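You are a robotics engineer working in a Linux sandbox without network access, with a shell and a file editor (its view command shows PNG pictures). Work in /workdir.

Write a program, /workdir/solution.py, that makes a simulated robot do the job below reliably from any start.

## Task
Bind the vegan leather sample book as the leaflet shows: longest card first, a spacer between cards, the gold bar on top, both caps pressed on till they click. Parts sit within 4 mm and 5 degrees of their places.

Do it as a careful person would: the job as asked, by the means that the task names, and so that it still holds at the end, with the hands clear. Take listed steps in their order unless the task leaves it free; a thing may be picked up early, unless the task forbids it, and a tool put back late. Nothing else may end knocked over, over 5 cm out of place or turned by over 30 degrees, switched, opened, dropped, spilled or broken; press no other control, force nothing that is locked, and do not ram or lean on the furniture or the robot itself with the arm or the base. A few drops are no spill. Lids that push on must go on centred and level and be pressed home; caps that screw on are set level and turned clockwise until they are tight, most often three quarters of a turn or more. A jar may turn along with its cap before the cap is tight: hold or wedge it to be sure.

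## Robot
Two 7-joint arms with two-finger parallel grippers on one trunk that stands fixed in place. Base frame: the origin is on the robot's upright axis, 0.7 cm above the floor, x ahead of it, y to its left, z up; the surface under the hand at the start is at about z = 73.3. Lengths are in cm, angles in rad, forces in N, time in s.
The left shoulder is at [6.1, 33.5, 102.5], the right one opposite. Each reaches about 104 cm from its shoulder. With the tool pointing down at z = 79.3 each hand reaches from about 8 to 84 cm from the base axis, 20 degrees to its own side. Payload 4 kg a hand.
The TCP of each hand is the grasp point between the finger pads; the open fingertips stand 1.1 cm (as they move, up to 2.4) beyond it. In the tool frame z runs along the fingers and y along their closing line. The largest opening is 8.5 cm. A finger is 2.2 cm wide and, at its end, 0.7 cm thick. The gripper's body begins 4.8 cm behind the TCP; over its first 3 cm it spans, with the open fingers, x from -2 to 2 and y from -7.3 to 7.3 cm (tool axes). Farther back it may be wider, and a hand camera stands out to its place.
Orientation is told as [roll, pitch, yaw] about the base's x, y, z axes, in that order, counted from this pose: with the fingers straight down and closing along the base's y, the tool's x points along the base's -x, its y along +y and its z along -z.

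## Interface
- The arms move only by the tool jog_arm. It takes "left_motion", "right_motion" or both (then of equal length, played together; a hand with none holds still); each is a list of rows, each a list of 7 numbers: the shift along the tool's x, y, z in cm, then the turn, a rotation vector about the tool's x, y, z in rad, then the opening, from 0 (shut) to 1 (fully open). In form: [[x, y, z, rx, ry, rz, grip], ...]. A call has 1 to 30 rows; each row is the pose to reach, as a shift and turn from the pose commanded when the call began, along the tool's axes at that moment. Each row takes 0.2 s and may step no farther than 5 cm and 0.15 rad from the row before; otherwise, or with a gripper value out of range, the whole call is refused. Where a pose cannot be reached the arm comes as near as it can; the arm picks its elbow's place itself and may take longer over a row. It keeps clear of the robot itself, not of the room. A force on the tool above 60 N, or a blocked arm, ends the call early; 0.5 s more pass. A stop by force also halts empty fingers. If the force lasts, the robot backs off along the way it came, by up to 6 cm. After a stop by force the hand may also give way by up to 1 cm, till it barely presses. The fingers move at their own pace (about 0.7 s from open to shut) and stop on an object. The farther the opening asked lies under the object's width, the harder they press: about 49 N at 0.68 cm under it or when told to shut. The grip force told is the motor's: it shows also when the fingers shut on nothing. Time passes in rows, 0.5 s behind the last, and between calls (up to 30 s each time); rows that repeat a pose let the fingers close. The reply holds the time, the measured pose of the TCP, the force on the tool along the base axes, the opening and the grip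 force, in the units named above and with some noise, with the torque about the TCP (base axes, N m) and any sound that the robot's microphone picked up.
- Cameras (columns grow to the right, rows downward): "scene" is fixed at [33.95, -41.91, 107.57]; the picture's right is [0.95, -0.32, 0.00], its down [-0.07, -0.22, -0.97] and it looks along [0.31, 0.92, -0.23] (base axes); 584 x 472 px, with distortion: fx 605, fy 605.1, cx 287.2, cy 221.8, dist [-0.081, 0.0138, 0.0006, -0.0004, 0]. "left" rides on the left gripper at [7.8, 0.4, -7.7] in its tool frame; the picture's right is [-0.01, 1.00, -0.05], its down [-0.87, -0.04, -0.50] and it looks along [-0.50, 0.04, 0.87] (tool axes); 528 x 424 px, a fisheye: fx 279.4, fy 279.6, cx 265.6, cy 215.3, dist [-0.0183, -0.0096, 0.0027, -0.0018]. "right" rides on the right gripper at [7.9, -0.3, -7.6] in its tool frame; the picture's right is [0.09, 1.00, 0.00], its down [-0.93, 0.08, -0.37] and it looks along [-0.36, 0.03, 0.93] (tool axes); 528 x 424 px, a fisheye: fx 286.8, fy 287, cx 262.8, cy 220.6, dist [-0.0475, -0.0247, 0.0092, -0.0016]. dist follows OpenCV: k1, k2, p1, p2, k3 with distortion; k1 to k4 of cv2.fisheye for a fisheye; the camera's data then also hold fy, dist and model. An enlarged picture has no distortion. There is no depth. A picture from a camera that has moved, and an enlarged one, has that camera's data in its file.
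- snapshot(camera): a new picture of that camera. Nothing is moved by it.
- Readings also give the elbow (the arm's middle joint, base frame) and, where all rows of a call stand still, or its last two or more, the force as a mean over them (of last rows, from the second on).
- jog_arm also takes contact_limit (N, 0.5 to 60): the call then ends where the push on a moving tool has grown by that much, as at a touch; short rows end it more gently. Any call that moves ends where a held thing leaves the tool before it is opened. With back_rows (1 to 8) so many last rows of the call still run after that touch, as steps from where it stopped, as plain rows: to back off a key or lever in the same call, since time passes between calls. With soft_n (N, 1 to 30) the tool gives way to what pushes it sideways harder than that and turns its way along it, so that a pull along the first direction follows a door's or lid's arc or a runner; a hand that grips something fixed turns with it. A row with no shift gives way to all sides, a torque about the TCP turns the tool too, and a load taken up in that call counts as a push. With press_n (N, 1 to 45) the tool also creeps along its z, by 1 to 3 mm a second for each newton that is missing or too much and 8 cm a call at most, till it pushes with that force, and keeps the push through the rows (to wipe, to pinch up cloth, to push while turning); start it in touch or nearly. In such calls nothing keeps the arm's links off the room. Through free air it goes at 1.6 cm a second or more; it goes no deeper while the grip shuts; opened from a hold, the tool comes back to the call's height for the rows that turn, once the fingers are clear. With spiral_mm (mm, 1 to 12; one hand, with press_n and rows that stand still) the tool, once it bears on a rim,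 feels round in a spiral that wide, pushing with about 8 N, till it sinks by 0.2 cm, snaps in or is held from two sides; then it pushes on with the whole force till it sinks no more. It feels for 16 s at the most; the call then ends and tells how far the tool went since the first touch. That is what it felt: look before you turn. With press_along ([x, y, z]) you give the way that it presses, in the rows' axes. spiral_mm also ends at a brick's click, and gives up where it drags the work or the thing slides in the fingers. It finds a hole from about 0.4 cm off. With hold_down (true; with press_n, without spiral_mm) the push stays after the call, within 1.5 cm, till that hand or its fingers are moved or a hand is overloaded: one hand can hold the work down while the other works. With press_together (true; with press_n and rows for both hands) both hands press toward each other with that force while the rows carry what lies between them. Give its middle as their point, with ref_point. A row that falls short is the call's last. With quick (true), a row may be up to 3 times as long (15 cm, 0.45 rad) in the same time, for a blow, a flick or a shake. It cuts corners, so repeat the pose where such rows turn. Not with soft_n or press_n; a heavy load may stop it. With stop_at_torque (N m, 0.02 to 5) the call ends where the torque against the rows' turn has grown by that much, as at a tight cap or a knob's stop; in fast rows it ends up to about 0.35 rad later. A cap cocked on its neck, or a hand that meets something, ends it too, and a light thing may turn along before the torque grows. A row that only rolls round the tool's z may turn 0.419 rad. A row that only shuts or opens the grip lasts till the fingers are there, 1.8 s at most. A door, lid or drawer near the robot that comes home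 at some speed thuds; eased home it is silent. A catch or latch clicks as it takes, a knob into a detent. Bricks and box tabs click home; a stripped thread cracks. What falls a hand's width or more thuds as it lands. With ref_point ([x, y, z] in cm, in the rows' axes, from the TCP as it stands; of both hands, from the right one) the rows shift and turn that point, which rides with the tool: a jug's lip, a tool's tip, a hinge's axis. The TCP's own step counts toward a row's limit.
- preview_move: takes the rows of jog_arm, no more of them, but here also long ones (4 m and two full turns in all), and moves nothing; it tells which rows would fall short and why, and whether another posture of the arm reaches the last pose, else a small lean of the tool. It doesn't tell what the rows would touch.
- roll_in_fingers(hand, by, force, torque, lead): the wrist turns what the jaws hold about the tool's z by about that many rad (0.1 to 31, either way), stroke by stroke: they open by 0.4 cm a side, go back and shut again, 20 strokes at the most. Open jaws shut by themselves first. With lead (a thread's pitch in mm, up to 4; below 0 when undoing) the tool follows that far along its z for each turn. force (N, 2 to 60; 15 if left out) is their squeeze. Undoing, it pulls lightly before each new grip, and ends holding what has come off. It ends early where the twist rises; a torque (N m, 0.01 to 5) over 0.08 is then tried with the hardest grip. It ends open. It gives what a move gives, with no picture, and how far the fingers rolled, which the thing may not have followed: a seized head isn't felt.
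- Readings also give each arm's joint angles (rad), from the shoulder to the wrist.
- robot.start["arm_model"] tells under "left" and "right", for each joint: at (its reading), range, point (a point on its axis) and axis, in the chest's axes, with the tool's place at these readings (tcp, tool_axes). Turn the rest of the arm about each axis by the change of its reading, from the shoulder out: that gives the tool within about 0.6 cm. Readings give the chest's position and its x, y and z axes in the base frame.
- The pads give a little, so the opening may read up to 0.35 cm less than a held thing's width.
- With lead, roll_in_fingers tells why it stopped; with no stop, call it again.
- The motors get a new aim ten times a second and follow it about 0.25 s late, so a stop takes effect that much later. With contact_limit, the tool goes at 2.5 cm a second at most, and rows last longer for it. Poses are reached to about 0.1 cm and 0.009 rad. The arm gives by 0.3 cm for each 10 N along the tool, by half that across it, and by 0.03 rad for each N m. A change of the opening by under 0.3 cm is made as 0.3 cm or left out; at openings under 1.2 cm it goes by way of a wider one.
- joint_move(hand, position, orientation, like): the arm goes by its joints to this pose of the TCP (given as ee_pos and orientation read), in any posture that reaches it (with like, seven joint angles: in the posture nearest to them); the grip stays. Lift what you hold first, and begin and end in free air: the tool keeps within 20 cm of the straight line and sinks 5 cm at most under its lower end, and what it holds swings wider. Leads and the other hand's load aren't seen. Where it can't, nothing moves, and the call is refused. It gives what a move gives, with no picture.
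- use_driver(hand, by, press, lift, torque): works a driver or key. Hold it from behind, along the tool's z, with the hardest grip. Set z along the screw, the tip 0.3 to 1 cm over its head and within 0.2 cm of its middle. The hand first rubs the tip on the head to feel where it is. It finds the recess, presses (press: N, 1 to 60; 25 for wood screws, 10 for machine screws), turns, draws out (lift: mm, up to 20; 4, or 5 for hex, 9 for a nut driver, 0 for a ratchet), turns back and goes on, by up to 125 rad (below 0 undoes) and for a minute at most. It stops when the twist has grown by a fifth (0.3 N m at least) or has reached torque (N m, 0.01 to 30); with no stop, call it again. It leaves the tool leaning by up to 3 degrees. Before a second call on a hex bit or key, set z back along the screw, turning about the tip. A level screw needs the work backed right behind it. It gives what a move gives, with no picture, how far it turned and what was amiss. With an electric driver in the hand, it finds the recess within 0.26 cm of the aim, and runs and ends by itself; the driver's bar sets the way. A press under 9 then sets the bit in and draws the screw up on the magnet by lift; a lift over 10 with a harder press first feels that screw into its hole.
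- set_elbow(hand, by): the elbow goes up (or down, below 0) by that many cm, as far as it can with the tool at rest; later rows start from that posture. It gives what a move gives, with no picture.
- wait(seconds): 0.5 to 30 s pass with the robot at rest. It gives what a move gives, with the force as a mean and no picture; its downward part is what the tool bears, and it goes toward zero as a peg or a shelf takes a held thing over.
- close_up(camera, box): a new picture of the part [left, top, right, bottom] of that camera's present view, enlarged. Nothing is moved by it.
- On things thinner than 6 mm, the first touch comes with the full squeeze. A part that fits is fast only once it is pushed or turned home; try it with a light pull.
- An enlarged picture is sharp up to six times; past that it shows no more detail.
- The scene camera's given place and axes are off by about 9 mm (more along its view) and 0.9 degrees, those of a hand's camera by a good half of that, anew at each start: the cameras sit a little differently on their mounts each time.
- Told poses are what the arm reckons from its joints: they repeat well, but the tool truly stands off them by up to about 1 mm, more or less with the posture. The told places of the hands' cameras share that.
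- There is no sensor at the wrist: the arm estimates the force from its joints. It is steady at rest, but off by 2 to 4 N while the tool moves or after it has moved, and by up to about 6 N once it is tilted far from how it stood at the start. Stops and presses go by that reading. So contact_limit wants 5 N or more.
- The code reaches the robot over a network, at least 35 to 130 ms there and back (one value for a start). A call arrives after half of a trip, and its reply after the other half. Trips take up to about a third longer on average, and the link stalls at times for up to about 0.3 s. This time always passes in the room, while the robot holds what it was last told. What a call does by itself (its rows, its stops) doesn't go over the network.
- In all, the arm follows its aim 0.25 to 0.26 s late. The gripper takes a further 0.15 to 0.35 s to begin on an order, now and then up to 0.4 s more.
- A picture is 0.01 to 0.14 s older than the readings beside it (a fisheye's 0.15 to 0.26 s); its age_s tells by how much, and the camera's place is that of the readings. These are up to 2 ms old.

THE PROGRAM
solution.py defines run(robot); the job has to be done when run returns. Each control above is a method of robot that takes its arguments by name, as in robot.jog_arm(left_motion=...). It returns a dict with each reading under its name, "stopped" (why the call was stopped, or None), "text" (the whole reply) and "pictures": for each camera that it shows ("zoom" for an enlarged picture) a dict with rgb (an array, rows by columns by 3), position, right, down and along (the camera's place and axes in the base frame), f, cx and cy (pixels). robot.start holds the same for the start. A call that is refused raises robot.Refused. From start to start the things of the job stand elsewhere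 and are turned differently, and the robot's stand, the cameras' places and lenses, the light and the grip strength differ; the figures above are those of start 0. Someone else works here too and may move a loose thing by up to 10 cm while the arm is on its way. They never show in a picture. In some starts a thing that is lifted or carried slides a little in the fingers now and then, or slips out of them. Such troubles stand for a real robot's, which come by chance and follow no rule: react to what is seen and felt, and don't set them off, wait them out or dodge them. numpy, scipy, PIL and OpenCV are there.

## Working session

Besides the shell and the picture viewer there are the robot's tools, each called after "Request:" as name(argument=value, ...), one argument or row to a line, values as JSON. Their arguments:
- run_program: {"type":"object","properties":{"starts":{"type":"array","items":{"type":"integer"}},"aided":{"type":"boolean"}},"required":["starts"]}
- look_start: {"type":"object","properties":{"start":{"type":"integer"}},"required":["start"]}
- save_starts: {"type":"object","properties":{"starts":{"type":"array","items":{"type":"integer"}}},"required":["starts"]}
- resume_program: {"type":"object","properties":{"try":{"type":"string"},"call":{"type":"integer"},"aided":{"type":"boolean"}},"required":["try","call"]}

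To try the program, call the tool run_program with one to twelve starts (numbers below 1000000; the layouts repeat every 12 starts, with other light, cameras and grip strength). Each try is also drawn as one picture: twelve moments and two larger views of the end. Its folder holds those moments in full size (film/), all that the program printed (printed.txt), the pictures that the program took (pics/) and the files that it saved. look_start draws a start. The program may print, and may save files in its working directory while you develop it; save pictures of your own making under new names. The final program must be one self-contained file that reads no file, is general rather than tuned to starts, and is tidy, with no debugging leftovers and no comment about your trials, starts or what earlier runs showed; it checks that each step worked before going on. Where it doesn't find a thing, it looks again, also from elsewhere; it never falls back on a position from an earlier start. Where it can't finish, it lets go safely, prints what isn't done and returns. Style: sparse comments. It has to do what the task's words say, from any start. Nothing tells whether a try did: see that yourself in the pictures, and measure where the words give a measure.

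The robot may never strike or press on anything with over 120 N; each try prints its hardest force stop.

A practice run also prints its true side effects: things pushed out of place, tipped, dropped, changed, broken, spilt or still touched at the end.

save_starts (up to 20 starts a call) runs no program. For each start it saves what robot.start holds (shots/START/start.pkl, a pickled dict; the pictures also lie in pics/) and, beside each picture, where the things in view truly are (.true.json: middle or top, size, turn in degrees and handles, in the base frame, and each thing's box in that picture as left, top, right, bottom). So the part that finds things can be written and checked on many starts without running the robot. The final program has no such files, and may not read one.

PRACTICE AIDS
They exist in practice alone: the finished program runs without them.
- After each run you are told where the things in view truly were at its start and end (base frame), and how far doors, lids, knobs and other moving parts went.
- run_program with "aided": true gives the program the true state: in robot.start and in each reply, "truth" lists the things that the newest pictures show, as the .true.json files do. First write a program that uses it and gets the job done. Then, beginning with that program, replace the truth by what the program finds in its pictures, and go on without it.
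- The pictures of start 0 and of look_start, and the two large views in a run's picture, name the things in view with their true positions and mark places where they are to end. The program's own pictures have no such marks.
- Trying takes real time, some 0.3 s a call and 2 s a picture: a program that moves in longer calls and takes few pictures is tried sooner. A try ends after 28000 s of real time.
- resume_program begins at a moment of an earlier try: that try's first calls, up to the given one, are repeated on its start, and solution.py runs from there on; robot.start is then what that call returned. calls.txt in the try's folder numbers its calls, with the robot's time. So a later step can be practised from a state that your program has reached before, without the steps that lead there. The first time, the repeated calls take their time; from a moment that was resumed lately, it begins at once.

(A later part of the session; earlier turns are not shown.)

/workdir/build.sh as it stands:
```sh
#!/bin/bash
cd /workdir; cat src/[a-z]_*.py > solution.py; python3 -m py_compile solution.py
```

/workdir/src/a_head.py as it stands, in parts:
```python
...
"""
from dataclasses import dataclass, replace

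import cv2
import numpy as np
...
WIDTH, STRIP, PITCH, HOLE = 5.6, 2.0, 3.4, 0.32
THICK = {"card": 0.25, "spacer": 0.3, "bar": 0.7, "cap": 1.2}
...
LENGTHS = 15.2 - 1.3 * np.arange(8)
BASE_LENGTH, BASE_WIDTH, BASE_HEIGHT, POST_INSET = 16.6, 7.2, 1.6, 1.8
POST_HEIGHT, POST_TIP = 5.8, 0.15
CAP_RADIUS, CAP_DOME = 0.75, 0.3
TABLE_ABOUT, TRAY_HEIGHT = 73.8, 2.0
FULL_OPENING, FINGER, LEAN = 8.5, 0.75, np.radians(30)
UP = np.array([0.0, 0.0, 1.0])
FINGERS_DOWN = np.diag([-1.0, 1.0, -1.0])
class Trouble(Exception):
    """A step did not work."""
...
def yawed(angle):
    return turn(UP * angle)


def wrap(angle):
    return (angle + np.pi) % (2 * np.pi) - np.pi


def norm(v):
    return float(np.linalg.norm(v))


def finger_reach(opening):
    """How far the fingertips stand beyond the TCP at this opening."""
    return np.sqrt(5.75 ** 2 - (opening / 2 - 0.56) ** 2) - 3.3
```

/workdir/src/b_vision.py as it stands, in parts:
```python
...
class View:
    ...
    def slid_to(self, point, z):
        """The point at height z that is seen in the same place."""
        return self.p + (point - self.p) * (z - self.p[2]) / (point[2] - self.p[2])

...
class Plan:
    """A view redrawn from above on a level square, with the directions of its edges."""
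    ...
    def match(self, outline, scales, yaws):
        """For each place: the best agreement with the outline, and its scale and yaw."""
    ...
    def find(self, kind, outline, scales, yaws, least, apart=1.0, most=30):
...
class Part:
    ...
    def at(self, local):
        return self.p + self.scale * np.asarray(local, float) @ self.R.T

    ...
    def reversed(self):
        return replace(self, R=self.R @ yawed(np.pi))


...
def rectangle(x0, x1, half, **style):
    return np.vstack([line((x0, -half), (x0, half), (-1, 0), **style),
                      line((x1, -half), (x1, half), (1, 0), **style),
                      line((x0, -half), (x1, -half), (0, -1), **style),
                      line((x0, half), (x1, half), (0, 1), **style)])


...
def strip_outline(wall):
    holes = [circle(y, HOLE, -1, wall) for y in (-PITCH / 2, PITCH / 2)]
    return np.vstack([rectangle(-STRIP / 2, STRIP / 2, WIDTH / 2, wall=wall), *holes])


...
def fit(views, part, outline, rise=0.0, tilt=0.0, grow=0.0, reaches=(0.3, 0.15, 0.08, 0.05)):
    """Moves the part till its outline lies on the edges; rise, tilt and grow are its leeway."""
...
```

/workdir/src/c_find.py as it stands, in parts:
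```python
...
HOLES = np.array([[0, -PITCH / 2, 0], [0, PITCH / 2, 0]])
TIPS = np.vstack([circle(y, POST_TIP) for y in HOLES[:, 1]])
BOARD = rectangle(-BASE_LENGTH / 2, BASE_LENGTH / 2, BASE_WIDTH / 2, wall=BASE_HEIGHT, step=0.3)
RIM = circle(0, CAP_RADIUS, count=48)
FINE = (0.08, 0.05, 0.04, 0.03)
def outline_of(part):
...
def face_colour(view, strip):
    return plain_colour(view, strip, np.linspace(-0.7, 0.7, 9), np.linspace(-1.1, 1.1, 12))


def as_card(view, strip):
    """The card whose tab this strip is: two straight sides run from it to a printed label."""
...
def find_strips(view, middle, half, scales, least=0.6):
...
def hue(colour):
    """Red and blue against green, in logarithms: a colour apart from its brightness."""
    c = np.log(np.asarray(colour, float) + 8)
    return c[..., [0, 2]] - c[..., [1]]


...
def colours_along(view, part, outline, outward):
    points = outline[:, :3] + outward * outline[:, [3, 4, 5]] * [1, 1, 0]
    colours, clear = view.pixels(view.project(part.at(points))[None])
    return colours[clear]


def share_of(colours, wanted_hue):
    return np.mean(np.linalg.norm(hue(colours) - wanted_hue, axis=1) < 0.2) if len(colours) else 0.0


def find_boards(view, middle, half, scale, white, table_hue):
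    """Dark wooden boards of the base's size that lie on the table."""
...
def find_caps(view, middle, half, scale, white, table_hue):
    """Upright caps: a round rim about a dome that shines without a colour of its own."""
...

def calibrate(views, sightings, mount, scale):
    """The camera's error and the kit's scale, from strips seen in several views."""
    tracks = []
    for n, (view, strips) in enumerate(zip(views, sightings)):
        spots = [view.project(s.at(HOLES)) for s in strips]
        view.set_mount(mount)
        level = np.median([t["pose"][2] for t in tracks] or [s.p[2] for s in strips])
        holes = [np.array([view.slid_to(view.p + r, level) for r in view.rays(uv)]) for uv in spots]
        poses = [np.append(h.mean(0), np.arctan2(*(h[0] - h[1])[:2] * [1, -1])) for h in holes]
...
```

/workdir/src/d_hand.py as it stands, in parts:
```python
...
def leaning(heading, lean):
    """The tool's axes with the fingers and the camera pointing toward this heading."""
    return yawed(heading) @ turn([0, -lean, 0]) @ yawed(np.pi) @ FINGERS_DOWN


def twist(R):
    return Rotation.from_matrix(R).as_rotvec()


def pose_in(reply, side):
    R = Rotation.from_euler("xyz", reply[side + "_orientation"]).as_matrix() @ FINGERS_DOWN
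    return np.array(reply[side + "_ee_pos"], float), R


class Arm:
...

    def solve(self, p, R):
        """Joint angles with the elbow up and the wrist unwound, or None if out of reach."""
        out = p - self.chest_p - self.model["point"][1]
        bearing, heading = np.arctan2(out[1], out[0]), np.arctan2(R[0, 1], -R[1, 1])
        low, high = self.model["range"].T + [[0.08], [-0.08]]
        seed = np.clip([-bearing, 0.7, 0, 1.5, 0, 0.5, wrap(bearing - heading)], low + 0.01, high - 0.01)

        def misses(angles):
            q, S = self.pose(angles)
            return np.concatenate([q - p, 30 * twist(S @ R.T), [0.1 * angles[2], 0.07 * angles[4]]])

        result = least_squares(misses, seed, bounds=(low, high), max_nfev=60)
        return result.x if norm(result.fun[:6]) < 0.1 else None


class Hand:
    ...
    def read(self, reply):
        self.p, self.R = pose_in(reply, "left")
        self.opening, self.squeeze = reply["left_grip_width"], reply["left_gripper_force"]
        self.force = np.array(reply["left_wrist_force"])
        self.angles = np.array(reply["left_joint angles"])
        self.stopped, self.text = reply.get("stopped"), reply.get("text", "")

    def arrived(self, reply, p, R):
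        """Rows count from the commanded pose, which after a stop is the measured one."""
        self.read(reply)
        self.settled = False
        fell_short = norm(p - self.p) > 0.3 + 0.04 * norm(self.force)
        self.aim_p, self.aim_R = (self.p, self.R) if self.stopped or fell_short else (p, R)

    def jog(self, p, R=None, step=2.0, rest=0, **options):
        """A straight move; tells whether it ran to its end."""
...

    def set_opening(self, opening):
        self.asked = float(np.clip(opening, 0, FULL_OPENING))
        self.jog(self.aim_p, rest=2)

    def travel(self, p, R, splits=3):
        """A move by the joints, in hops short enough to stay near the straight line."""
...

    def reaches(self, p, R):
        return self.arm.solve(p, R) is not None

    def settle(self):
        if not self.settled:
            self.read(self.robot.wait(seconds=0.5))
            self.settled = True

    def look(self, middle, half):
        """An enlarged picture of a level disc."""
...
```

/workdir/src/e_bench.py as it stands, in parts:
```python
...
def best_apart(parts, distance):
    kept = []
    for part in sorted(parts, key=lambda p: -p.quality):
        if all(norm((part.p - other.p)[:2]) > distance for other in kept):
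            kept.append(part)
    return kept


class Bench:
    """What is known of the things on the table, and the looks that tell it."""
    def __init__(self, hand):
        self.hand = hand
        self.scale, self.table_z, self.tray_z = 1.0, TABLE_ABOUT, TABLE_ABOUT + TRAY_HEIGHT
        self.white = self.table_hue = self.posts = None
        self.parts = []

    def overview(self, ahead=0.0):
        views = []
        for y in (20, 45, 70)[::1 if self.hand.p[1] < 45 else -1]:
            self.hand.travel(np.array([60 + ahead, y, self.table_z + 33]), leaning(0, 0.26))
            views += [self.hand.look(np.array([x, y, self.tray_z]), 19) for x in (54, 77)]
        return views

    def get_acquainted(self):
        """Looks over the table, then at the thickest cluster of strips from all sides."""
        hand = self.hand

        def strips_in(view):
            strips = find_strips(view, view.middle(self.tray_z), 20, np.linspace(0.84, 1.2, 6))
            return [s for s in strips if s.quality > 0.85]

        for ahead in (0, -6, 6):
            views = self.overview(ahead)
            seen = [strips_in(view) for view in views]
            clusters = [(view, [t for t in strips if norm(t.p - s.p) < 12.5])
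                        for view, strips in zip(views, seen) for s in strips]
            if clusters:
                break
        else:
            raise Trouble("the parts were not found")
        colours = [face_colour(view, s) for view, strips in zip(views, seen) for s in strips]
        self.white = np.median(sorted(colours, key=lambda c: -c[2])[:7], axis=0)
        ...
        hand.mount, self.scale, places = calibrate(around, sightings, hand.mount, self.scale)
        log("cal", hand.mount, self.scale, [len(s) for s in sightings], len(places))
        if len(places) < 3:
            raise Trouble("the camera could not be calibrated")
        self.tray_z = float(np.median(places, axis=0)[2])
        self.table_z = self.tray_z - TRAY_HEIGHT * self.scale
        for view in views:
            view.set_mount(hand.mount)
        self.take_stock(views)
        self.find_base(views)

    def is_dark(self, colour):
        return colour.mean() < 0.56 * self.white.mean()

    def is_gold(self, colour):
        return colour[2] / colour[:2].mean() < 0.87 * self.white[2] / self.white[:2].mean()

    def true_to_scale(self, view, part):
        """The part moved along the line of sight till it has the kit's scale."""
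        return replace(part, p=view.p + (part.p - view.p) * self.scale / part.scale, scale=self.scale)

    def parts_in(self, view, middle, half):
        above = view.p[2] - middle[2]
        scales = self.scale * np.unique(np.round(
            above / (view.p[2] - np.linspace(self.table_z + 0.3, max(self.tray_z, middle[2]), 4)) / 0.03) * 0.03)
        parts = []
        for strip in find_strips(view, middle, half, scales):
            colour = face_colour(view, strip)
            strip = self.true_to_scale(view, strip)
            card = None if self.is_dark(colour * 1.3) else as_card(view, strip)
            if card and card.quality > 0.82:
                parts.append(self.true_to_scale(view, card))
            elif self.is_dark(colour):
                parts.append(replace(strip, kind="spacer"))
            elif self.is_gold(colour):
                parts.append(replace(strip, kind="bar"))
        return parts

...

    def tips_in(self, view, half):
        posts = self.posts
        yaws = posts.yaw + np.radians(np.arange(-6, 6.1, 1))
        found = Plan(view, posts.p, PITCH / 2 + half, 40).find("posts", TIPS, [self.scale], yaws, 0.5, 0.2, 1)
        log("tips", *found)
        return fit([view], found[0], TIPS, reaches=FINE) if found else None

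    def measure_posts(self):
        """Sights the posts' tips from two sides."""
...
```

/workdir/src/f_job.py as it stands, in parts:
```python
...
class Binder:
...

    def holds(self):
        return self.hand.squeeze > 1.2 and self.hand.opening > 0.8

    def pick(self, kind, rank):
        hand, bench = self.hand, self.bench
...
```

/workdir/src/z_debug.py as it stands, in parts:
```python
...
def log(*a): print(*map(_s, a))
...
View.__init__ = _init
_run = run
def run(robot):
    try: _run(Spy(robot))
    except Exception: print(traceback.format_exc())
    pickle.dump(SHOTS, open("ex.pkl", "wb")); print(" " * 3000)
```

View /workdir/tmp/a.png

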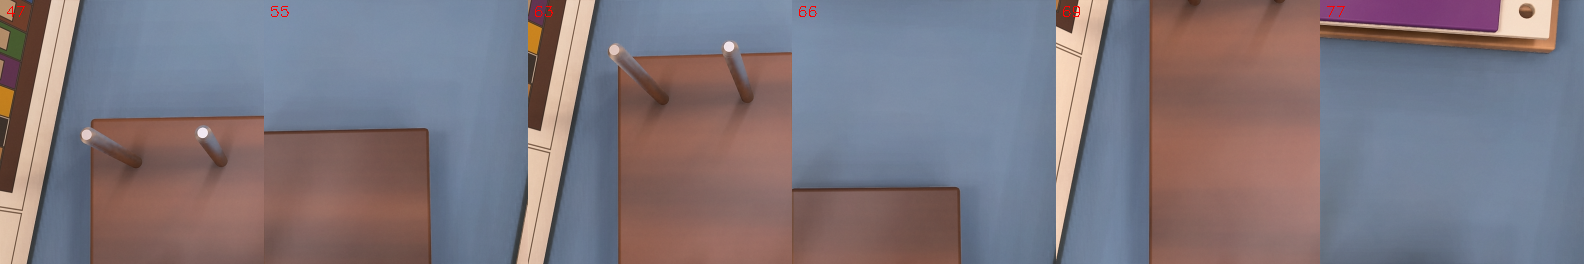

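```bash
cd /workdir && python3 - <<'E'
s=open('src/d_hand.py').read()
s=s.replace('''        fell_short = norm(p - self.p) > 0.3 + 0.04 * norm(self.force)
        self.aim_p, self.aim_R = (self.p, self.R) if self.stopped or fell_short else (p, R)
''','''        self.aim_p, self.aim_R = (self.p, self.R) if self.stopped else (p, R)
''')
s=s.replace('''    def solve(self, p, R):''','''    def bearing(self, p):
        out = p - self.chest_p - self.model["point"][1]
        return float(np.arctan2(out[1], out[0]))

    def solve(self, p, R):''')
s=s.replace('''        out = p - self.chest_p - self.model["point"][1]
        bearing, heading = np.arctan2(out[1], out[0]), np.arctan2(R[0, 1], -R[1, 1])
''','''        bearing, heading = self.bearing(p), np.arctan2(R[0, 1], -R[1, 1])
''')
s=s.replace('''    def set_opening(self, opening):''','''    def lower(self, p, step):
        """Goes down gently; tells how far short of p the hand was held up."""
        self.jog(p, step=step, contact_limit=7)
        return self.p[2] - p[2]

    def rise(self, z):
        for _ in range(3):
            if self.p[2] > z - 0.4:
                return
            self.jog(np.append(self.p[:2], z), step=1.2)
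            if self.p[2] < z - 0.4:
                self.aim_p = self.p

    def press_down(self, force):
        """Tells whether something clicked."""
        rows = [[0, 0, 0, 0, 0, 0, self.asked / FULL_OPENING]] * 10
        self.read(self.robot.jog_arm(left_motion=rows, press_n=force, press_along=(-UP @ self.aim_R).tolist()))
        self.aim_p = self.p
        return "snap" in self.text or "click" in self.text

    def set_opening(self, opening):''')
s=s.replace('''    def reaches(self, p, R):''','''    def holds(self):
        return self.squeeze > 1 and self.opening > 0.8

    def reaches(self, p, R):''')
open('src/d_hand.py','w').write(s)

s=open('src/e_bench.py').read()
a=s.index('    def overview');b=s.index('    def get_acquainted')
s=s[:a]+'''    def overviews(self):
        """Pictures of the whole table, each time from other places."""
        for ahead, left in ((0, 0), (-6, 8), (4, -8)):
            views = []
            for y in (20, 45, 70)[::1 if self.hand.p[1] < 45 else -1]:
                p, R = np.array([60 + ahead, y + left, self.table_z + 33]), leaning(0, 0.26)
                if self.hand.reaches(p, R):
                    self.hand.travel(p, R)
                    views += [self.hand.look(np.array([x, y, self.tray_z]), 19) for x in (54, 77)]
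            yield views

    def searches(self, place):
        """Pictures from both sides of a place, then of the whole table."""
        bearing = self.hand.arm.bearing(place)
        place, views = np.append(place[:2], self.tray_z), []
        for side in (-9, 9):
            p, R = place + yawed(bearing) @ [-8, side, 15], leaning(bearing, LEAN)
            if self.hand.reaches(p, R):
                self.hand.travel(p, R)
                views.append(self.hand.look(place, 19))
        yield views
        yield from self.overviews()

'''+s[b:]
s=s.replace('''        for ahead in (0, -6, 6):
            views = self.overview(ahead)
            seen''','''        for views in self.overviews():
            seen''')
s=s.replace('''        self.take_stock(views)
        self.find_base(views)
''','''        self.find_base(chain([views], self.overviews()))
        self.take_stock(views)
''')
a=s.index('    def parts_in');b=s.index('    def tips_in')
s=s[:a]+'''    def is_loose(self, view, part):
        """Whether it lies about, and is neither on the posts nor drawn on the leaflet."""
        around = colours_along(view, part, RIM, 4)
        paper = share_of(around[around.mean(1) > 0.65 * self.white.mean()], hue(self.white), 0.1)
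        paper *= np.sum(around.mean(1) > 0.65 * self.white.mean()) / max(len(around), 1)
        heights = self.posts.p[2] - np.arange(0, POST_HEIGHT, 0.5) if part.kind != "cap" else self.posts.p[2:]
        axes = self.posts.at(HOLES) if part.kind == "cap" else [self.posts.p]
        seen_at = view.slid_to(part.p, self.posts.p[2]) if part.kind == "cap" else part.p
        bound = any(norm((seen_at - axis)[:2]) < 0.6 for axis in axes)
        if paper > 0.1: log("paper", part, paper)
        return paper < 0.3 and not bound and part.p[2] > self.table_z - 0.8

    def parts_in(self, view, middle, half):
        heights = np.linspace(self.table_z + 0.3, max(self.tray_z, middle[2]), 4)
        sizes = (view.p[2] - middle[2]) / (view.p[2] - heights)
        parts = []
        for strip in find_strips(view, middle, half, self.scale * np.unique(np.round(sizes / 0.03) * 0.03)):
            colour = face_colour(view, strip)
            strip = self.true_to_scale(view, strip)
            card = None if self.is_dark(colour * 1.3) else as_card(view, strip)
            if card and card.quality > 0.82:
                parts.append(self.true_to_scale(view, card))
            elif self.is_gold(colour):
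                parts.append(replace(strip, kind="bar"))
            elif self.is_dark(colour):
                parts.append(replace(strip, kind="spacer"))
        middle = view.slid_to(middle, self.table_z + THICK["cap"] * self.scale)
        parts += find_caps(view, middle, half, self.scale, self.white, self.table_hue)
        return [part for part in parts if self.is_loose(view, part)]

    def forget(self, place):
        self.parts = [part for part in self.parts if norm((part.p - place)[:2]) > 1.4]

    def remember(self, seen):
        for part in seen:
            self.forget(part.p)
        self.parts += best_apart(seen, 1.4)

    def take_stock(self, views):
        self.remember([part for view in views for part in self.parts_in(view, view.middle(self.tray_z), 24)])
        for p in self.parts: log("stock", p)

    def find_base(self, searches):
        z = self.table_z + BASE_HEIGHT * self.scale
        for views in searches:
            boards = [board for view in views for board in
                      find_boards(view, view.middle(z), 26, self.scale, self.white, self.table_hue)]
            log("boards", *boards)
            for board in best_apart(boards, 2)[:2]:
                if board.quality < 0.6 * max(b.quality for b in boards):
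                    break
                ahead = self.posts.R[:, 0] if self.posts else [1, 0, 0]
                for way in sorted((board, board.reversed()), key=lambda b: -b.R[:, 0] @ ahead):
                    if self.measure_posts(replace(way, p=way.at([BASE_LENGTH / 2 - POST_INSET, 0, POST_HEIGHT]))):
                        return
        raise Trouble("the base was not found")

'''+'''    def measure_posts(self, about):
        """Sights the posts' tips from two sides."""
        hand, views, sighted = self.hand, [], []
        bearing = hand.arm.bearing(about.p)
        for back, side in ((6, -4), (6, 4), (12, 0)):
            p, R = about.p + yawed(bearing) @ [-back, side, ALOFT], leaning(bearing, LEAN)
            if len(views) < 2 and hand.reaches(p, R):
                hand.travel(p, R)
                view = hand.look(about.p, 3.5)
                tips = find_tips(view, about, 1.3)
                if tips:
                    views.append(view)
                    sighted.append(tips)
        if len(views) < 2:
            return False
        rays = [tips.p - view.p for view, tips in zip(views, sighted)]
        shares = np.linalg.lstsq(np.column_stack([rays[0], -rays[1]]), views[1].p - views[0].p, rcond=None)[0]
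        tips = fit(views, replace(sighted[0], p=views[0].p + shares[0] * rays[0]), TIPS, rise=0.5, reaches=FINE)
        log("posts", about, tips, tips.p[2] - (BASE_HEIGHT + POST_HEIGHT) * self.scale)
        if tips.quality < 0.5 or abs(tips.p[2] - about.p[2]) > 0.8:
            return False
        self.posts = tips
        self.table_z = tips.p[2] - (BASE_HEIGHT + POST_HEIGHT) * self.scale
        return True
'''
s=s.replace('''        heights = self.posts.p[2] - np.arange(0, POST_HEIGHT, 0.5) if part.kind != "cap" else self.posts.p[2:]
''','')
open('src/e_bench.py','w').write(s)

s=open('src/c_find.py').read()
s=s.replace('''def share_of(colours, wanted_hue):
    return np.mean(np.linalg.norm(hue(colours) - wanted_hue, axis=1) < 0.2)''','''def share_of(colours, wanted_hue, within=0.2):
    return np.mean(np.linalg.norm(hue(colours) - wanted_hue, axis=1) < within)''')
s=s.replace('''def calibrate(''','''def find_tips(view, about, within):
    yaws = about.yaw + np.radians(np.arange(-6, 6.1, 1))
    plan = Plan(view, about.p, PITCH / 2 + POST_TIP + within, 40)
    found = plan.find("posts", TIPS, [about.scale], yaws, 0.55, 0.2, 1)
    log("tips", *found)
    return fit([view], found[0], TIPS, reaches=FINE) if found else None


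def calibrate(''')
open('src/c_find.py','w').write(s)
s=open('src/a_head.py').read()
s=s.replace("from dataclasses import dataclass, replace\n","from dataclasses import dataclass, replace\nfrom itertools import chain\n")
s=s.replace("FULL_OPENING, FINGER, LEAN = 8.5, 0.75, np.radians(30)","FULL_OPENING, FINGER, LEAN = 8.5, 0.75, np.radians(30)\nALOFT = 3.6  # the TCP's height over the posts when the hand travels")
open('src/a_head.py','w').write(s)
E
cat > src/f_grasp.py <<'E'


# ---------------------------------------------------------------- grasps

@dataclass
class Grasp:
    part: Part
    p: np.ndarray
    R: np.ndarray
    opening: float
    merit: float


def length_of(part):
    return LENGTHS[part.rank] if part.kind == "card" else STRIP


def width_of(part):
    return part.scale * (2 * CAP_RADIUS if part.kind == "cap" else WIDTH)


def footprint(part):
    if part.kind == "cap":
        return part.at(RIM[:, :3])
    return part.at(rectangle(STRIP / 2 - length_of(part), STRIP / 2, WIDTH / 2, step=0.1)[:, :3])


def heel(opening):
    """The pads' lowest corner in the tool's frame."""
    return np.array([-1.1, 0, finger_reach(opening)])


def clearance(p, R, opening, points):
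    """How near the fingers, their links and the gripper's body come to these points."""
    q = (points - p) @ R
    q[:, 1] = abs(q[:, 1])
    w, z = opening / 2, finger_reach(opening)
    boxes = np.array([[(-1.1, w, z - 4), (1.1, w + 1.3, z)], [(-2, 0, -8), (2, w + 3.3, z - 3.9)],
                      [(-4, 0, -30), (10, 6, -7.5)]])
    return min(np.linalg.norm(q - np.clip(q, low, high), axis=1).min() for low, high in boxes)


def grasp_at(bench, part, x):
    """The pads across the part at x, each opened into the middle of the gap beside it."""
    width = width_of(part)
    corner = part.p + part.R @ [x - 0.35, 0, -THICK[part.kind] * part.scale - 0.35]
    corner[2] = max(corner[2], bench.table_z + (0.15 if part.kind == "cap" else -0.1))
    others = [footprint(other) for other in bench.parts if norm((other.p - part.p)[:2]) > 1.2]
    near = (np.vstack([np.zeros((1, 3)), *others]) - part.p) @ part.R
    ys = near[(abs(near[:, 0] - x - 0.2) < 1.4) & (near[:, 2] > -0.9), 1]
    gaps = np.array([np.min(side * ys[side * ys > 0], initial=9) for side in (1, -1)]) - width / 2
    room = np.clip((gaps - FINGER) / 2, 0.15, 0.5)
    room = np.minimum(room, room.min() + 0.2)
    R = part.R @ leaning(0, LEAN)
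    p = corner + part.R[:, 1] * (room[0] - room[1]) / 2 - R @ heel(width)
    opening = width + room.sum()
    merit = min(gaps.min(), 2) + 3 * min(clearance(p, R, opening, bench.obstacles()), 1.2)
    return Grasp(part, p, R, opening, merit)


def grasps_of(bench, part):
    """Ways to take the part, each with what speaks against it."""
    if part.kind == "card":
        end = (STRIP / 2 - length_of(part)) * part.scale
        balance = min(end / 2 + 0.8, -2.2)
        return [(grasp_at(bench, part, x), 0.3 * abs(x - balance))
                for x in balance + np.arange(-4, 2.1, 1) if end + 1 < x < -2]
    if part.kind == "cap":
        bearing = bench.hand.arm.bearing(part.p)
        return [(grasp_at(bench, replace(part, R=yawed(bearing + a)), 0), 0.2 * abs(a))
                for a in np.radians(np.arange(-90, 91, 15))]
    return [(grasp_at(bench, way, 0), 0.1 * abs(wrap(way.yaw - bench.posts.yaw)))
            for way in (part, part.reversed())]


def best_grasp(bench, parts):
    options = [option for part in parts for option in grasps_of(bench, part)]
    for grasp, _ in sorted(options, key=lambda option: option[1] - option[0].merit):
        if bench.hand.reaches(grasp.p, grasp.R) and bench.hand.reaches(bench.aloft(grasp.p), grasp.R):
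            return grasp
    raise Trouble("it is out of reach")
E
python3 - <<'E'
s=open('/workdir/src/e_bench.py').read()
s=s.replace('''        self.parts = []

''','''        self.parts, self.stands, self.bound = [], [], []

    def aloft(self, p):
        return np.append(p[:2], self.posts.p[2] + ALOFT)

    def on_posts(self, part, below):
        """The part as it lies on the posts, on top of those below."""
        height = sum(THICK[p.kind] for p in [*below, part])
        return replace(part, p=self.posts.at([0, 0, height - POST_HEIGHT]), R=self.posts.R)

    def obstacles(self):
        """Points on the posts, the base, the book and the stands that the parts came on."""
        base = BOARD[:, :3] + [POST_INSET - BASE_LENGTH / 2, 0, -POST_HEIGHT]
        shafts = [HOLES - down * UP for down in np.arange(0, POST_HEIGHT, 0.5)]
        book = [footprint(self.on_posts(part, self.bound[:k])) for k, part in enumerate(self.bound)]
        return np.vstack([self.posts.at(np.vstack([base, base - UP, *shafts])), *book])

''',1)
s=s.replace("self.parts, self.stands, self.bound = [], [], []","self.parts, self.bound = [], []").replace("Points on the posts, the base, the book and the stands that the parts came on.","Points on the posts, the base and what is bound so far.")
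open('/workdir/src/e_bench.py','w').write(s)
E
rm src/f_job.py; cat > src/g_job.py <<'E'


# ---------------------------------------------------------------- the job

class Binder:
    def __init__(self, robot):
        self.robot = robot
        self.hand = Hand(robot)
        self.bench = Bench(self.hand)
        self.held = None  # in the tool's frame
        self.card_opening = None

    def get_ready(self):
        p, R = pose_in(self.robot.start, "right")
        way = R.T @ ([33, -20, max(p[2], 106)] - p)
        shares = np.linspace(0, 1, int(norm(way) / 4) + 2)[1:]
        self.robot.jog_arm(right_motion=[[*map(float, way * share), 0, 0, 0, 1] for share in shares])
        self.hand.travel(np.array([55.0, 45, 110]), leaning(0, 0.26), splits=0)
        self.bench.get_acquainted()
        self.card_opening = WIDTH * self.bench.scale - 0.06

    def go_up(self):
        self.hand.rise(self.bench.posts.p[2] + ALOFT)

    # Taking a part

    def hover(self, kind, rank):
        """Goes above a loose part of this kind; gives the part as seen from there, and the view."""
        hand, bench = self.hand, self.bench
        searches = None
        for _ in range(12):
            wanted = [part for part in bench.parts if (part.kind, part.rank) == (kind, rank)]
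            if not wanted:
                searches = searches or bench.searches(hand.p)
                views = next(searches, None)
                if views is None:
                    break
                bench.take_stock(views)
                continue
            surest = max(part.quality for part in wanted)
            grasp = best_grasp(bench, [part for part in wanted if part.quality > surest - 0.12])
            hand.travel(bench.aloft(grasp.p), grasp.R)
            view = hand.look(footprint(grasp.part).mean(0), 10)
            seen = bench.parts_in(view, grasp.part.p, 14)
            log("seen", *seen)
            bench.forget(grasp.part.p)
            bench.remember(seen)
            for part in seen:
                if (part.kind, part.rank) == (kind, rank) and norm((part.p - grasp.part.p)[:2]) < 1.4:
                    return part, view
            log("NOT THERE", grasp.part)
        raise Trouble("it was not found")

    def pinch(self):
        """Shuts just till the pads bear, so that a card stays flat."""
        hand, opening, too_loose = self.hand, self.card_opening, False
        for _ in range(7):
            hand.set_opening(opening)
            hand.settle()
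            if hand.squeeze > 2.2 and (hand.squeeze < 3.8 or too_loose):
                self.card_opening = opening
                return
            too_loose = hand.squeeze <= 2.2
            opening += -0.03 if too_loose else 0.03
            hand.set_opening(opening + 0.45)

    def pick(self, kind, rank):
        hand, bench = self.hand, self.bench
        part, view = self.hover(kind, rank)
        grasp = best_grasp(bench, [replace(part, R=yawed(part.yaw))])
        if norm(twist(grasp.R @ hand.R.T)) > 0.2:
            hand.travel(bench.aloft(grasp.p), grasp.R)
        hand.asked = grasp.opening
        hand.jog(grasp.p + 2.2 * UP, grasp.R, rest=2, contact_limit=10)
        close = hand.look(grasp.part.at([-1, 0, 0]), 4.5)
        if kind == "cap":
            part = fit([close], grasp.part, RIM, grow=0.05)
        else:
            part = fit([view, close], grasp.part, outline_of(part), rise=0.5, tilt=0.02)
        log("close", part)
        if part.quality < 0.65:
            raise Trouble("it did not stay where it was seen")
        shift = yawed(0 if kind == "cap" else part.yaw - grasp.part.yaw)
        p = part.p + shift @ (grasp.p - grasp.part.p)
        log("grasp", grasp.merit, grasp.opening)
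        hand.jog(p + 1.8 * UP, shift @ grasp.R)
        short = hand.lower(p, 0.3)
        if short > 0.45:
            raise Trouble("the fingers met something")
        if kind == "card":
            self.pinch()
        else:
            hand.set_opening(0 if kind == "cap" else width_of(part) - 0.3)
        if not hand.holds() or abs(hand.opening - width_of(part)) > 0.3:
            raise Trouble("the fingers missed it")
        bench.forget(part.p)
        self.take_as_held(replace(part, scale=bench.scale))
        self.held.p[1] = 0
        self.go_up()
        self.check_grip()

    # The part in the hand

    def take_as_held(self, part):
        self.held = replace(part, p=self.hand.R.T @ (part.p - self.hand.p), R=self.hand.R.T @ part.R)

    def held_now(self):
        return replace(self.held, p=self.hand.p + self.hand.R @ self.held.p, R=self.hand.R @ self.held.R)

    def check_grip(self):
        if not self.hand.holds():
            raise Trouble("it slipped out of the fingers")

    def see_held(self, view):
        due = self.held_now()
        outline, is_cap = outline_of(due), due.kind == "cap"
        leeway = dict(grow=0.05) if is_cap else dict(rise=0.4, tilt=0.05)
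        part = fit([view], due, outline, **leeway)
        if part.quality < 0.85:
            scales, yaws = due.scale * np.array([0.96, 1, 1.04]), due.yaw + np.radians([-5, 0, 5])
            roughs = Plan(view, due.p, width_of(due) / 2 + 1.5, 14).find(
                due.kind, RIM if is_cap else strip_outline(0), scales, yaws, 0.3, 0.4, 3)
            others = [fit([view], replace(due, p=rough.p), outline, **leeway) for rough in roughs]
            part = max([part, *others], key=lambda p: p.quality)
        log("held", due, part)
        return replace(part, R=due.R, scale=due.scale) if is_cap else part

    def tool_for(self, p):
        """The tool's pose that has the held part at p, square to the posts."""
        R = self.bench.posts.R @ self.held.R.T
        return p - R @ self.held.p, R

    def line_up(self, spot):
        """Sees the held part and the posts in one picture, then holds it just over this spot."""
        hand, bench = self.hand, self.bench
        back = max(((hand.lens_p - self.held.p) @ self.held.R)[0] + 3.5, 3.0)
        over = spot + (THICK[self.held.kind] + 0.3) * UP
        for attempt in range(4):
            if attempt == 2:
                bench.find_base(bench.searches(bench.posts.at([-6, 0, 0])))
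            gap = back + 2.5 * (attempt % 2)
            p, R = self.tool_for(bench.posts.at(over - [gap, 0, 0]))
            hand.travel(bench.aloft(p), R)
            self.check_grip()
            view = hand.look(bench.posts.at([-gap / 2 - 0.5, 0, 0]), gap / 2 + 2.8)
            tips = find_tips(view, bench.posts, 0.8)
            if tips:
                break
        else:
            raise Trouble("the posts were not seen")
        log("posts now", tips)
        bench.posts = tips
        part = self.see_held(view)
        if part.quality > 0.45:
            self.take_as_held(part)
        hand.jog(*self.tool_for(tips.at(over)))
        self.check_grip()

    def has_slid(self, view, by):
        part = self.see_held(view)
        moves = part.at(HOLES) - self.held_now().at(HOLES)
        return part.quality < 0.45 or abs(moves[:, :2]).max() > by or abs(moves[:, 2]).max() > 0.4

    # Binding

    def thread(self):
        hand, bench = self.hand, self.bench
        for attempt in range(5):
            self.go_up()
            self.line_up(np.zeros(3))
            view = hand.look(bench.posts.p, 3.5)
            if attempt < 2 and (self.has_slid(view, 0.12) or not find_tips(view, bench.posts, 0.2)):
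                log("AGAIN over")
                continue
            short = hand.lower(hand.aim_p - 1.1 * UP, 0.2)
            self.check_grip()
            if short < 0.3 and not self.has_slid(hand.look(bench.posts.p, 3.5), 0.25):
                break
            log("AGAIN entry", short)
        else:
            raise Trouble("it would not go onto the posts")
        seat = bench.on_posts(self.held, bench.bound)
        floor = seat.p[2] - THICK[seat.kind] * bench.scale
        way = min(self.held_now().p[2] - seat.p[2], (hand.p + hand.R @ heel(hand.opening))[2] - floor) - 0.05
        p = hand.aim_p - way * UP
        for _ in range(2):
            if hand.lower(p, 0.4) < 0.3 or not hand.holds():
                break
            log("AGAIN lower")
            hand.jog(np.append(p[:2], hand.p[2] + 0.4), step=0.2)
        self.let_go()

    def let_go(self):
        self.hand.set_opening(self.hand.opening + (0.9 if self.hand.opening > 3 else 0.6))
        self.held = None
        self.go_up()

    def lies_on_top(self, part):
        bench = self.bench
        due = bench.on_posts(part, bench.bound)
        view = self.hand.look(due.p, 5)
        seen = fit([view], due, outline_of(due), rise=0.5, tilt=0.02)
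        colour = view.colour(due, [-0.3, 0, 0.3], [-0.4, 0, 0.4])
        kind = "bar" if bench.is_gold(colour) else "spacer" if bench.is_dark(colour) else "card"
        log("placed", due, seen, kind)
        return kind == part.kind and seen.quality > 0.5 and norm(seen.p - due.p) < 0.4

    def add(self, kind, rank):
        self.pick(kind, rank)
        part = self.held
        self.thread()
        if not self.lies_on_top(part):
            log("NOT ON TOP"); side(self, self.bench.posts.p, 8)
        self.bench.bound.append(part)

    def add_cap(self, hole):
        hand, bench = self.hand, self.bench
        self.pick("cap", -1)
        for _ in range(4):
            self.line_up(hole)
            if hand.lower(hand.aim_p - 0.8 * UP, 0.1) < 0.2:
                break
            log("AGAIN cap")
            self.go_up()
        else:
            raise Trouble("it would not go onto its post")
        clicked = any(hand.press_down(force) for force in (12, 22, 32, 42))
        log("clicked", clicked, hand.text[:200].replace("\n", "|"))
        self.let_go()
        side(self, bench.posts.p, 4)

    def keep_trying(self, step, *arguments):
        for left in range(5, -1, -1):
            try:
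                return step(*arguments)
            except Trouble as trouble:
                log("TROUBLE", trouble); side(self, None, 14)
                self.let_go()
                if not left:
                    raise

    def bind(self):
        self.get_ready()
        for rank in range(8):
            for kind, which in (("card", rank), ("spacer" if rank < 7 else "bar", -1)):
                log("=====", kind, rank)
                self.keep_trying(self.add, kind, which)
        for hole in HOLES:
            log("===== cap")
            self.keep_trying(self.add_cap, hole)
        self.hand.look(self.bench.posts.at([-3, 0, 0]), 8)


def run(robot):
    Binder(robot).bind()
E
python3 - <<'E'
s=open('/workdir/src/z_debug.py').read()
s=s.replace('''_run = run
''','''STATES = {}
_keep = Binder.keep_trying
def _keep2(b, step, *a):
    STATES[b.robot.n] = pickle.dumps(dict(step=(step.__name__, a), mount=b.hand.mount, asked=b.hand.asked, aim=(b.hand.aim_p, b.hand.aim_R), card=b.card_opening,
        bench={k: ([vars(p) for p in v] if isinstance(v, list) else vars(v) if isinstance(v, Part) else v) for k, v in vars(b.bench).items() if k != "hand"}))
    return _keep(b, step, *a)
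Binder.keep_trying = _keep2
_run = run
''').replace('''; print(" " * 3000)''','''; pickle.dump(STATES, open("states.pkl", "wb")); print("cpu", __import__("time").process_time()); print(" " * 3000)''')
open('/workdir/src/z_debug.py','w').write(s)
E
cat > tmp/ev.py <<'E'
import sys,glob,re
for d in sorted(glob.glob('/workdir/runs/%s_start*'%sys.argv[1]),key=lambda d:int(d.split('start')[1])):
    t=open(d+'/printed.txt').read();out=[];cur='';n=0
    for l in t.splitlines():
        m=re.match(r'  #(\d+)',l)
        if m: n=m.group(1)
        if l.startswith('====='): cur=l[6:].replace(' ','')
        elif l.startswith(('TROUBLE','NOT','AGAIN','Traceback','clicked','Not done','DONE')) or 'Error' in l or 'Trouble:' in l or 'REFUSED' in l: out.append(f'[{cur}#{n} {l[:13] if l.startswith("clicked") else l[:50].strip()}]')
        elif 'stopped' in l: out.append(f'[{cur}#{n} STOP {l.split("stopped")[1].split(":")[-1][:24]}]')
        if 'heard' in l and m and 'snap' not in l: out.append(f'[#{n} {l[l.index("heard"):][:30]}]')
    s=' '.join(out)
    print(d.split('/')[-1],n,s[:900]+(' ...' if len(s)>900 else ''))
E
./build.sh
```

```text
(no output)
```

Request:
run_program(
  starts=[36,38,39,43,44,46],
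)

```text
start 36: the program ran to its end; ended at 789 s after 561 calls; force stops 0; side effects: the hand isn't clear of sb cap0; picture: runs/014_start36/film.png
truly, at the start (base frame, cm): sample book base middle [80.7, 35.2, 76.9], turned -86.0 degrees; cork sample card middle [74.2, 61.5, 75.3], turned -111.0 degrees; spacer strip middle [60.4, 45.5, 75.2], turned -23.0 degrees; vinyl sample card middle [71.4, 20.1, 75.3], turned -107.0 degrees; spacer strip middle [58.8, 41.4, 75.2], turned -16.0 degrees; pineapple sample card middle [69.3, 11.1, 75.3], turned -107.0 degrees; spacer strip middle [57.0, 37.3, 75.2], turned -11.0 degrees; grape sample card middle [72.7, 52.2, 75.3], turned -111.0 degrees; spacer strip middle [55.4, 32.4, 75.2], turned 174.0 degrees; cactus sample card middle [57.1, 24.5, 75.3], turned -107.0 degrees; spacer strip middle [67.3, 42.8, 75.2], turned -12.0 degrees; mushroom sample card middle [61.4, 66.4, 75.3], turned -111.0 degrees; spacer strip middle [65.0, 38.3, 75.2], turned 164.0 degrees; algae sample card middle [55.6, 15.3, 75.3], turned -107.0 degrees; spacer strip middle [63.4, 33.9, 75.2], turned 147.0 degrees; apple sample card middle [59.2, 57.4, 75.3], turned -111.0 degrees
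truly, at the end (base frame, cm): sample book base middle [82.5, 36.0, 76.9], turned -91.0 degrees; cork sample card middle [82.4, 35.9, 75.3], turned -91.0 degrees; spacer strip middle [88.8, 35.9, 75.4], turned -91.0 degrees; vinyl sample card middle [83.0, 35.9, 75.8], turned -90.0 degrees; spacer strip middle [88.8, 35.8, 78.1], turned -91.0 degrees; pineapple sample card middle [83.6, 35.9, 76.4], turned -90.0 degrees; spacer strip middle [88.8, 35.9, 77.1], turned -91.0 degrees; grape sample card middle [84.3, 35.9, 76.9], turned -91.0 degrees; spacer strip middle [88.8, 35.8, 78.7], turned 89.0 degrees; cactus sample card middle [84.9, 35.8, 77.4], turned -91.0 degrees; spacer strip middle [88.8, 35.9, 76.0], turned -91.0 degrees; mushroom sample card middle [85.5, 35.9, 78.0], turned -91.0 degrees; spacer strip middle [88.8, 35.8, 77.6], turned 89.0 degrees; algae sample card middle [86.2, 35.9, 78.5], turned -91.0 degrees; spacer strip middle [88.8, 35.9, 76.5], turned 89.0 degrees; apple sample card middle [86.8, 35.9, 79.1], turned -91.0 degrees

start 38: the program ran to its end; ended at 805 s after 577 calls; force stops 0; side effects: none; picture: runs/014_start38/film.png
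truly, at the start (base frame, cm): sample book base middle [71.7, 49.5, 77.4], turned -109.0 degrees; cork sample card middle [67.7, 73.0, 75.6], turned -93.0 degrees; spacer strip middle [48.5, 55.5, 75.3], turned -153.0 degrees; vinyl sample card middle [68.8, 31.6, 75.6], turned -84.0 degrees; spacer strip middle [48.6, 49.8, 75.3], turned 164.0 degrees; pineapple sample card middle [70.4, 22.3, 75.6], turned -84.0 degrees; spacer strip middle [48.3, 45.0, 75.3], turned 175.0 degrees; grape sample card middle [69.3, 63.5, 75.6], turned -93.0 degrees; spacer strip middle [48.0, 39.3, 75.3], turned 179.0 degrees; cactus sample card middle [52.1, 29.9, 75.6], turned -84.0 degrees; spacer strip middle [56.2, 55.5, 75.3], turned 171.0 degrees; mushroom sample card middle [52.4, 73.7, 75.6], turned -93.0 degrees; spacer strip middle [56.4, 50.1, 75.3], turned 5.0 degrees; algae sample card middle [54.4, 20.7, 75.6], turned -84.0 degrees; spacer strip middle [56.3, 44.2, 75.3], turned 174.0 degrees; apple sample card middle [53.3, 64.3, 75.6], turned -93.0 degrees
truly, at the end (base frame, cm): sample book base middle [71.8, 49.5, 77.4], turned -109.0 degrees; cork sample card middle [71.7, 49.6, 75.7], turned -109.0 degrees; spacer strip middle [78.2, 47.4, 75.8], turned 71.0 degrees; vinyl sample card middle [72.4, 49.3, 76.2], turned -109.0 degrees; spacer strip middle [78.2, 47.4, 79.2], turned -109.0 degrees; pineapple sample card middle [72.9, 49.1, 76.8], turned -109.0 degrees; spacer strip middle [78.1, 47.4, 76.4], turned -109.0 degrees; grape sample card middle [73.6, 49.0, 77.3], turned -109.0 degrees; spacer strip middle [78.2, 47.5, 77.5], turned -109.0 degrees; cactus sample card middle [74.3, 48.7, 77.9], turned -108.0 degrees; spacer strip middle [78.2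, 47.4, 78.1], turned -108.0 degrees; mushroom sample card middle [74.9, 48.5, 78.4], turned -108.0 degrees; spacer strip middle [78.2, 47.4, 78.6], turned 72.0 degrees; algae sample card middle [75.5, 48.2, 79.0], turned -109.0 degrees; spacer strip middle [78.1, 47.4, 76.9], turned -109.0 degrees; apple sample card middle [76.2, 48.1, 79.6], turned -109.0 degrees

start 39: the program ran to its end; ended at 883 s after 628 calls; force stops 0; side effects: none; picture: runs/014_start39/film.png
truly, at the start (base frame, cm): sample book base middle [69.3, 52.2, 77.5], turned -75.0 degrees; cork sample card middle [55.6, 79.7, 75.9], turned -70.0 degrees; spacer strip middle [47.2, 56.1, 76.0], turned -154.0 degrees; vinyl sample card middle [69.6, 37.0, 75.9], turned -78.0 degrees; spacer strip middle [48.5, 51.6, 76.0], turned -164.0 degrees; pineapple sample card middle [72.1, 28.9, 75.9], turned -78.0 degrees; spacer strip middle [48.7, 46.9, 76.0], turned 7.0 degrees; grape sample card middle [60.5, 72.5, 75.9], turned -70.0 degrees; spacer strip middle [49.0, 42.6, 76.0], turned -4.0 degrees; cactus sample card middle [53.4, 33.6, 75.9], turned -78.0 degrees; spacer strip middle [55.4, 57.0, 76.0], turned 155.0 degrees; mushroom sample card middle [41.4, 74.4, 75.9], turned -70.0 degrees; spacer strip middle [55.4, 53.0, 76.0], turned -22.0 degrees; algae sample card middle [56.5, 25.6, 75.9], turned -78.0 degrees; spacer strip middle [56.3, 48.3, 76.0], turned -16.0 degrees; apple sample card middle [45.6, 67.0, 75.9], turned -70.0 degrees
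truly, at the end (base frame, cm): sample book base middle [69.4, 52.2, 77.5], turned -76.0 degrees; cork sample card middle [69.3, 52.2, 76.0], turned -76.0 degrees; spacer strip middle [75.2, 53.7, 78.2], turned -76.0 degrees; vinyl sample card middle [69.9, 52.3, 76.5], turned -75.0 degrees; spacer strip middle [75.2, 53.7, 79.2], turned -75.0 degrees; pineapple sample card middle [70.5, 52.4, 77.0], turned -76.0 degrees; spacer strip middle [75.2, 53.7, 78.7], turned -75.0 degrees; grape sample card middle [71.1, 52.6, 77.5], turned -76.0 degrees; spacer strip middle [75.2, 53.7, 77.6], turned -76.0 degrees; cactus sample card middle [71.6, 52.7, 78.0], turned -76.0 degrees; spacer strip middle [75.2, 53.7, 76.1], turned 104.0 degrees; mushroom sample card middle [72.2, 52.9, 78.5], turned -76.0 degrees; spacer strip middle [75.3, 53.7, 77.1], turned -76.0 degrees; algae sample card middle [72.9, 53.1, 79.0], turned -75.0 degrees; spacer strip middle [75.2, 53.7, 76.6], turned -76.0 degrees; apple sample card middle [73.4, 53.3, 79.5], turned -75.0 degrees

start 43: the program ran to its end; ended at 776 s after 521 calls; force stops 0; side effects: none; picture: runs/014_start43/film.png
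truly, at the start (base frame, cm): sample book base middle [76.4, 45.9, 77.4], turned -165.0 degrees; cork sample card middle [68.5, 75.3, 75.7], turned -81.0 degrees; spacer strip middle [49.4, 53.2, 75.5], turned -155.0 degrees; vinyl sample card middle [65.5, 31.1, 75.7], turned -85.0 degrees; spacer strip middle [50.4, 47.7, 75.5], turned -168.0 degrees; pineapple sample card middle [66.9, 22.0, 75.7], turned -85.0 degrees; spacer strip middle [51.2, 43.6, 75.5], turned 19.0 degrees; grape sample card middle [71.9, 66.6, 75.7], turned -81.0 degrees; spacer strip middle [52.6, 38.6, 75.5], turned -11.0 degrees; cactus sample card middle [49.2, 29.7, 75.7], turned -85.0 degrees; spacer strip middle [57.0, 55.0, 75.5], turned 178.0 degrees; mushroom sample card middle [53.7, 73.0, 75.7], turned -81.0 degrees; spacer strip middle [57.8, 50.1, 75.5], turned -176.0 degrees; algae sample card middle [51.3, 20.7, 75.7], turned -85.0 degrees; spacer strip middle [58.8, 45.0, 75.5], turned 13.0 degrees; apple sample card middle [56.4, 64.2, 75.7], turned -81.0 degrees
truly, at the end (base frame, cm): sample book base middle [76.4, 45.9, 77.4], turned -165.0 degrees; cork sample card middle [76.4, 46.0, 75.8], turned -165.0 degrees; spacer strip middle [78.0, 39.9, 78.0], turned -165.0 degrees; vinyl sample card middle [76.5, 45.4, 76.3], turned -165.0 degrees; spacer strip middle [78.0, 39.8, 76.4], turned -165.0 degrees; pineapple sample card middle [76.7, 44.8, 76.8], turned -165.0 degrees; spacer strip middle [78.0, 39.9, 77.0], turned 15.0 degrees; grape sample card middle [76.8, 44.2, 77.3], turned -165.0 degrees; spacer strip middle [78.0, 39.9, 79.1], turned 15.0 degrees; cactus sample card middle [77.0, 43.6, 77.9], turned -165.0 degrees; spacer strip middle [78.1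, 39.9, 78.6], turned -165.0 degrees; mushroom sample card middle [77.2, 43.0, 78.4], turned -165.0 degrees; spacer strip middle [78.0, 39.9, 77.5], turned -165.0 degrees; algae sample card middle [77.4, 42.4, 78.9], turned -165.0 degrees; spacer strip middle [78.0, 39.9, 75.9], turned 15.0 degrees; apple sample card middle [77.5, 41.8, 79.5], turned -165.0 degrees

start 44: the program ran to its end; ended at 277 s after 183 calls; force stops 0; side effects: none; picture: runs/014_start44/film.png
truly, at the start (base frame, cm): sample book base middle [71.4, 50.2, 78.6], turned -175.0 degrees; cork sample card middle [67.0, 73.2, 76.9], turned -93.0 degrees; spacer strip middle [45.3, 54.8, 76.8], turned 24.0 degrees; vinyl sample card middle [69.1, 35.5, 76.9], turned -80.0 degrees; spacer strip middle [47.3, 50.3, 76.8], turned 14.0 degrees; pineapple sample card middle [71.3, 27.1, 76.9], turned -80.0 degrees; spacer strip middle [49.1, 44.6, 76.8], turned 20.0 degrees; grape sample card middle [68.5, 64.5, 76.9], turned -93.0 degrees; spacer strip middle [50.9, 39.7, 76.8], turned 18.0 degrees; cactus sample card middle [53.9, 32.8, 76.9], turned -80.0 degrees; spacer strip middle [51.6, 57.6, 76.8], turned -163.0 degrees; mushroom sample card middle [52.8, 73.9, 76.9], turned -93.0 degrees; spacer strip middle [53.7, 52.6, 76.8], turned 41.0 degrees; algae sample card middle [56.6, 24.5, 76.9], turned -80.0 degrees; spacer strip middle [55.7, 47.2, 76.8], turned -137.0 degrees; apple sample card middle [53.7, 65.2, 76.9], turned -93.0 degrees
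truly, at the end (base frame, cm): sample book base middle [71.4, 50.2, 78.6], turned -175.0 degrees; cork sample card middle [68.3, 74.0, 76.9], turned -87.0 degrees; spacer strip middle [45.3, 54.8, 76.8], turned 24.0 degrees; vinyl sample card middle [69.1, 35.5, 76.9], turned -80.0 degrees; spacer strip middle [47.3, 50.3, 76.8], turned 14.0 degrees; pineapple sample card middle [71.3, 27.1, 76.9], turned -80.0 degrees; spacer strip middle [49.1, 44.6, 76.8], turned 20.0 degrees; grape sample card middle [68.5, 64.5, 76.9], turned -93.0 degrees; spacer strip middle [50.9, 39.7, 76.8], turned 18.0 degrees; cactus sample card middle [53.9, 32.8, 76.9], turned -80.0 degrees; spacer strip middle [51.6, 57.6, 76.8], turned -163.0 degrees; mushroom sample card middle [52.8, 73.9, 76.9], turned -93.0 degrees; spacer strip middle [53.7, 52.6, 76.8], turned 41.0 degrees; algae sample card middle [56.6, 24.5, 76.9], turned -80.0 degrees; spacer strip middle [55.7, 47.2, 76.8], turned -137.0 degrees; apple sample card middle [53.7, 65.2, 76.9], turned -93.0 degrees

start 46: the program ran to its end; ended at 786 s after 557 calls; force stops 0; side effects: the hand isn't clear of sb cap0; picture: runs/014_start46/film.png
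truly, at the start (base frame, cm): sample book base middle [68.4, 55.4, 78.4], turned -86.0 degrees; cork sample card middle [70.0, 79.2, 76.4], turned -86.0 degrees; spacer strip middle [43.8, 58.4, 76.4], turned -172.0 degrees; vinyl sample card middle [69.3, 38.4, 76.4], turned -84.0 degrees; spacer strip middle [43.8, 53.2, 76.4], turned 174.0 degrees; pineapple sample card middle [70.8, 29.7, 76.4], turned -84.0 degrees; spacer strip middle [44.4, 48.5, 76.4], turned 2.0 degrees; grape sample card middle [72.5, 70.5, 76.4], turned -86.0 degrees; spacer strip middle [44.6, 44.3, 76.4], turned 170.0 degrees; cactus sample card middle [54.5, 37.0, 76.4], turned -84.0 degrees; spacer strip middle [50.9, 58.4, 76.4], turned 178.0 degrees; mushroom sample card middle [56.4, 78.2, 76.4], turned -86.0 degrees; spacer strip middle [51.4, 54.3, 76.4], turned 2.0 degrees; algae sample card middle [56.6, 28.3, 76.4], turned -84.0 degrees; spacer strip middle [51.5, 49.3, 76.4], turned 5.0 degrees; apple sample card middle [58.2, 69.5, 76.4], turned -86.0 degrees
truly, at the end (base frame, cm): sample book base middle [68.8, 55.6, 78.4], turned -86.0 degrees; cork sample card middle [68.7, 55.6, 76.7], turned -86.0 degrees; spacer strip middle [75.5, 56.1, 79.7], turned -86.0 degrees; vinyl sample card middle [69.3, 55.6, 77.3], turned -86.0 degrees; spacer strip middle [75.5, 56.0, 77.4], turned 94.0 degrees; pineapple sample card middle [70.0, 55.6, 77.8], turned -86.0 degrees; spacer strip middle [75.5, 56.0, 78.5], turned -86.0 degrees; grape sample card middle [70.7, 55.7, 78.4], turned -87.0 degrees; spacer strip middle [75.5, 56.1, 80.3], turned -86.0 degrees; cactus sample card middle [71.4, 55.7, 78.9], turned -86.0 degrees; spacer strip middle [75.6, 56.0, 79.1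], turned 94.0 degrees; mushroom sample card middle [72.0, 55.7, 79.5], turned -86.0 degrees; spacer strip middle [75.5, 56.0, 76.8], turned -86.0 degrees; algae sample card middle [72.7, 55.9, 80.1], turned -86.0 degrees; spacer strip middle [75.5, 55.9, 78.0], turned 94.0 degrees; apple sample card middle [73.4, 55.9, 80.7], turned -86.0 degrees
```

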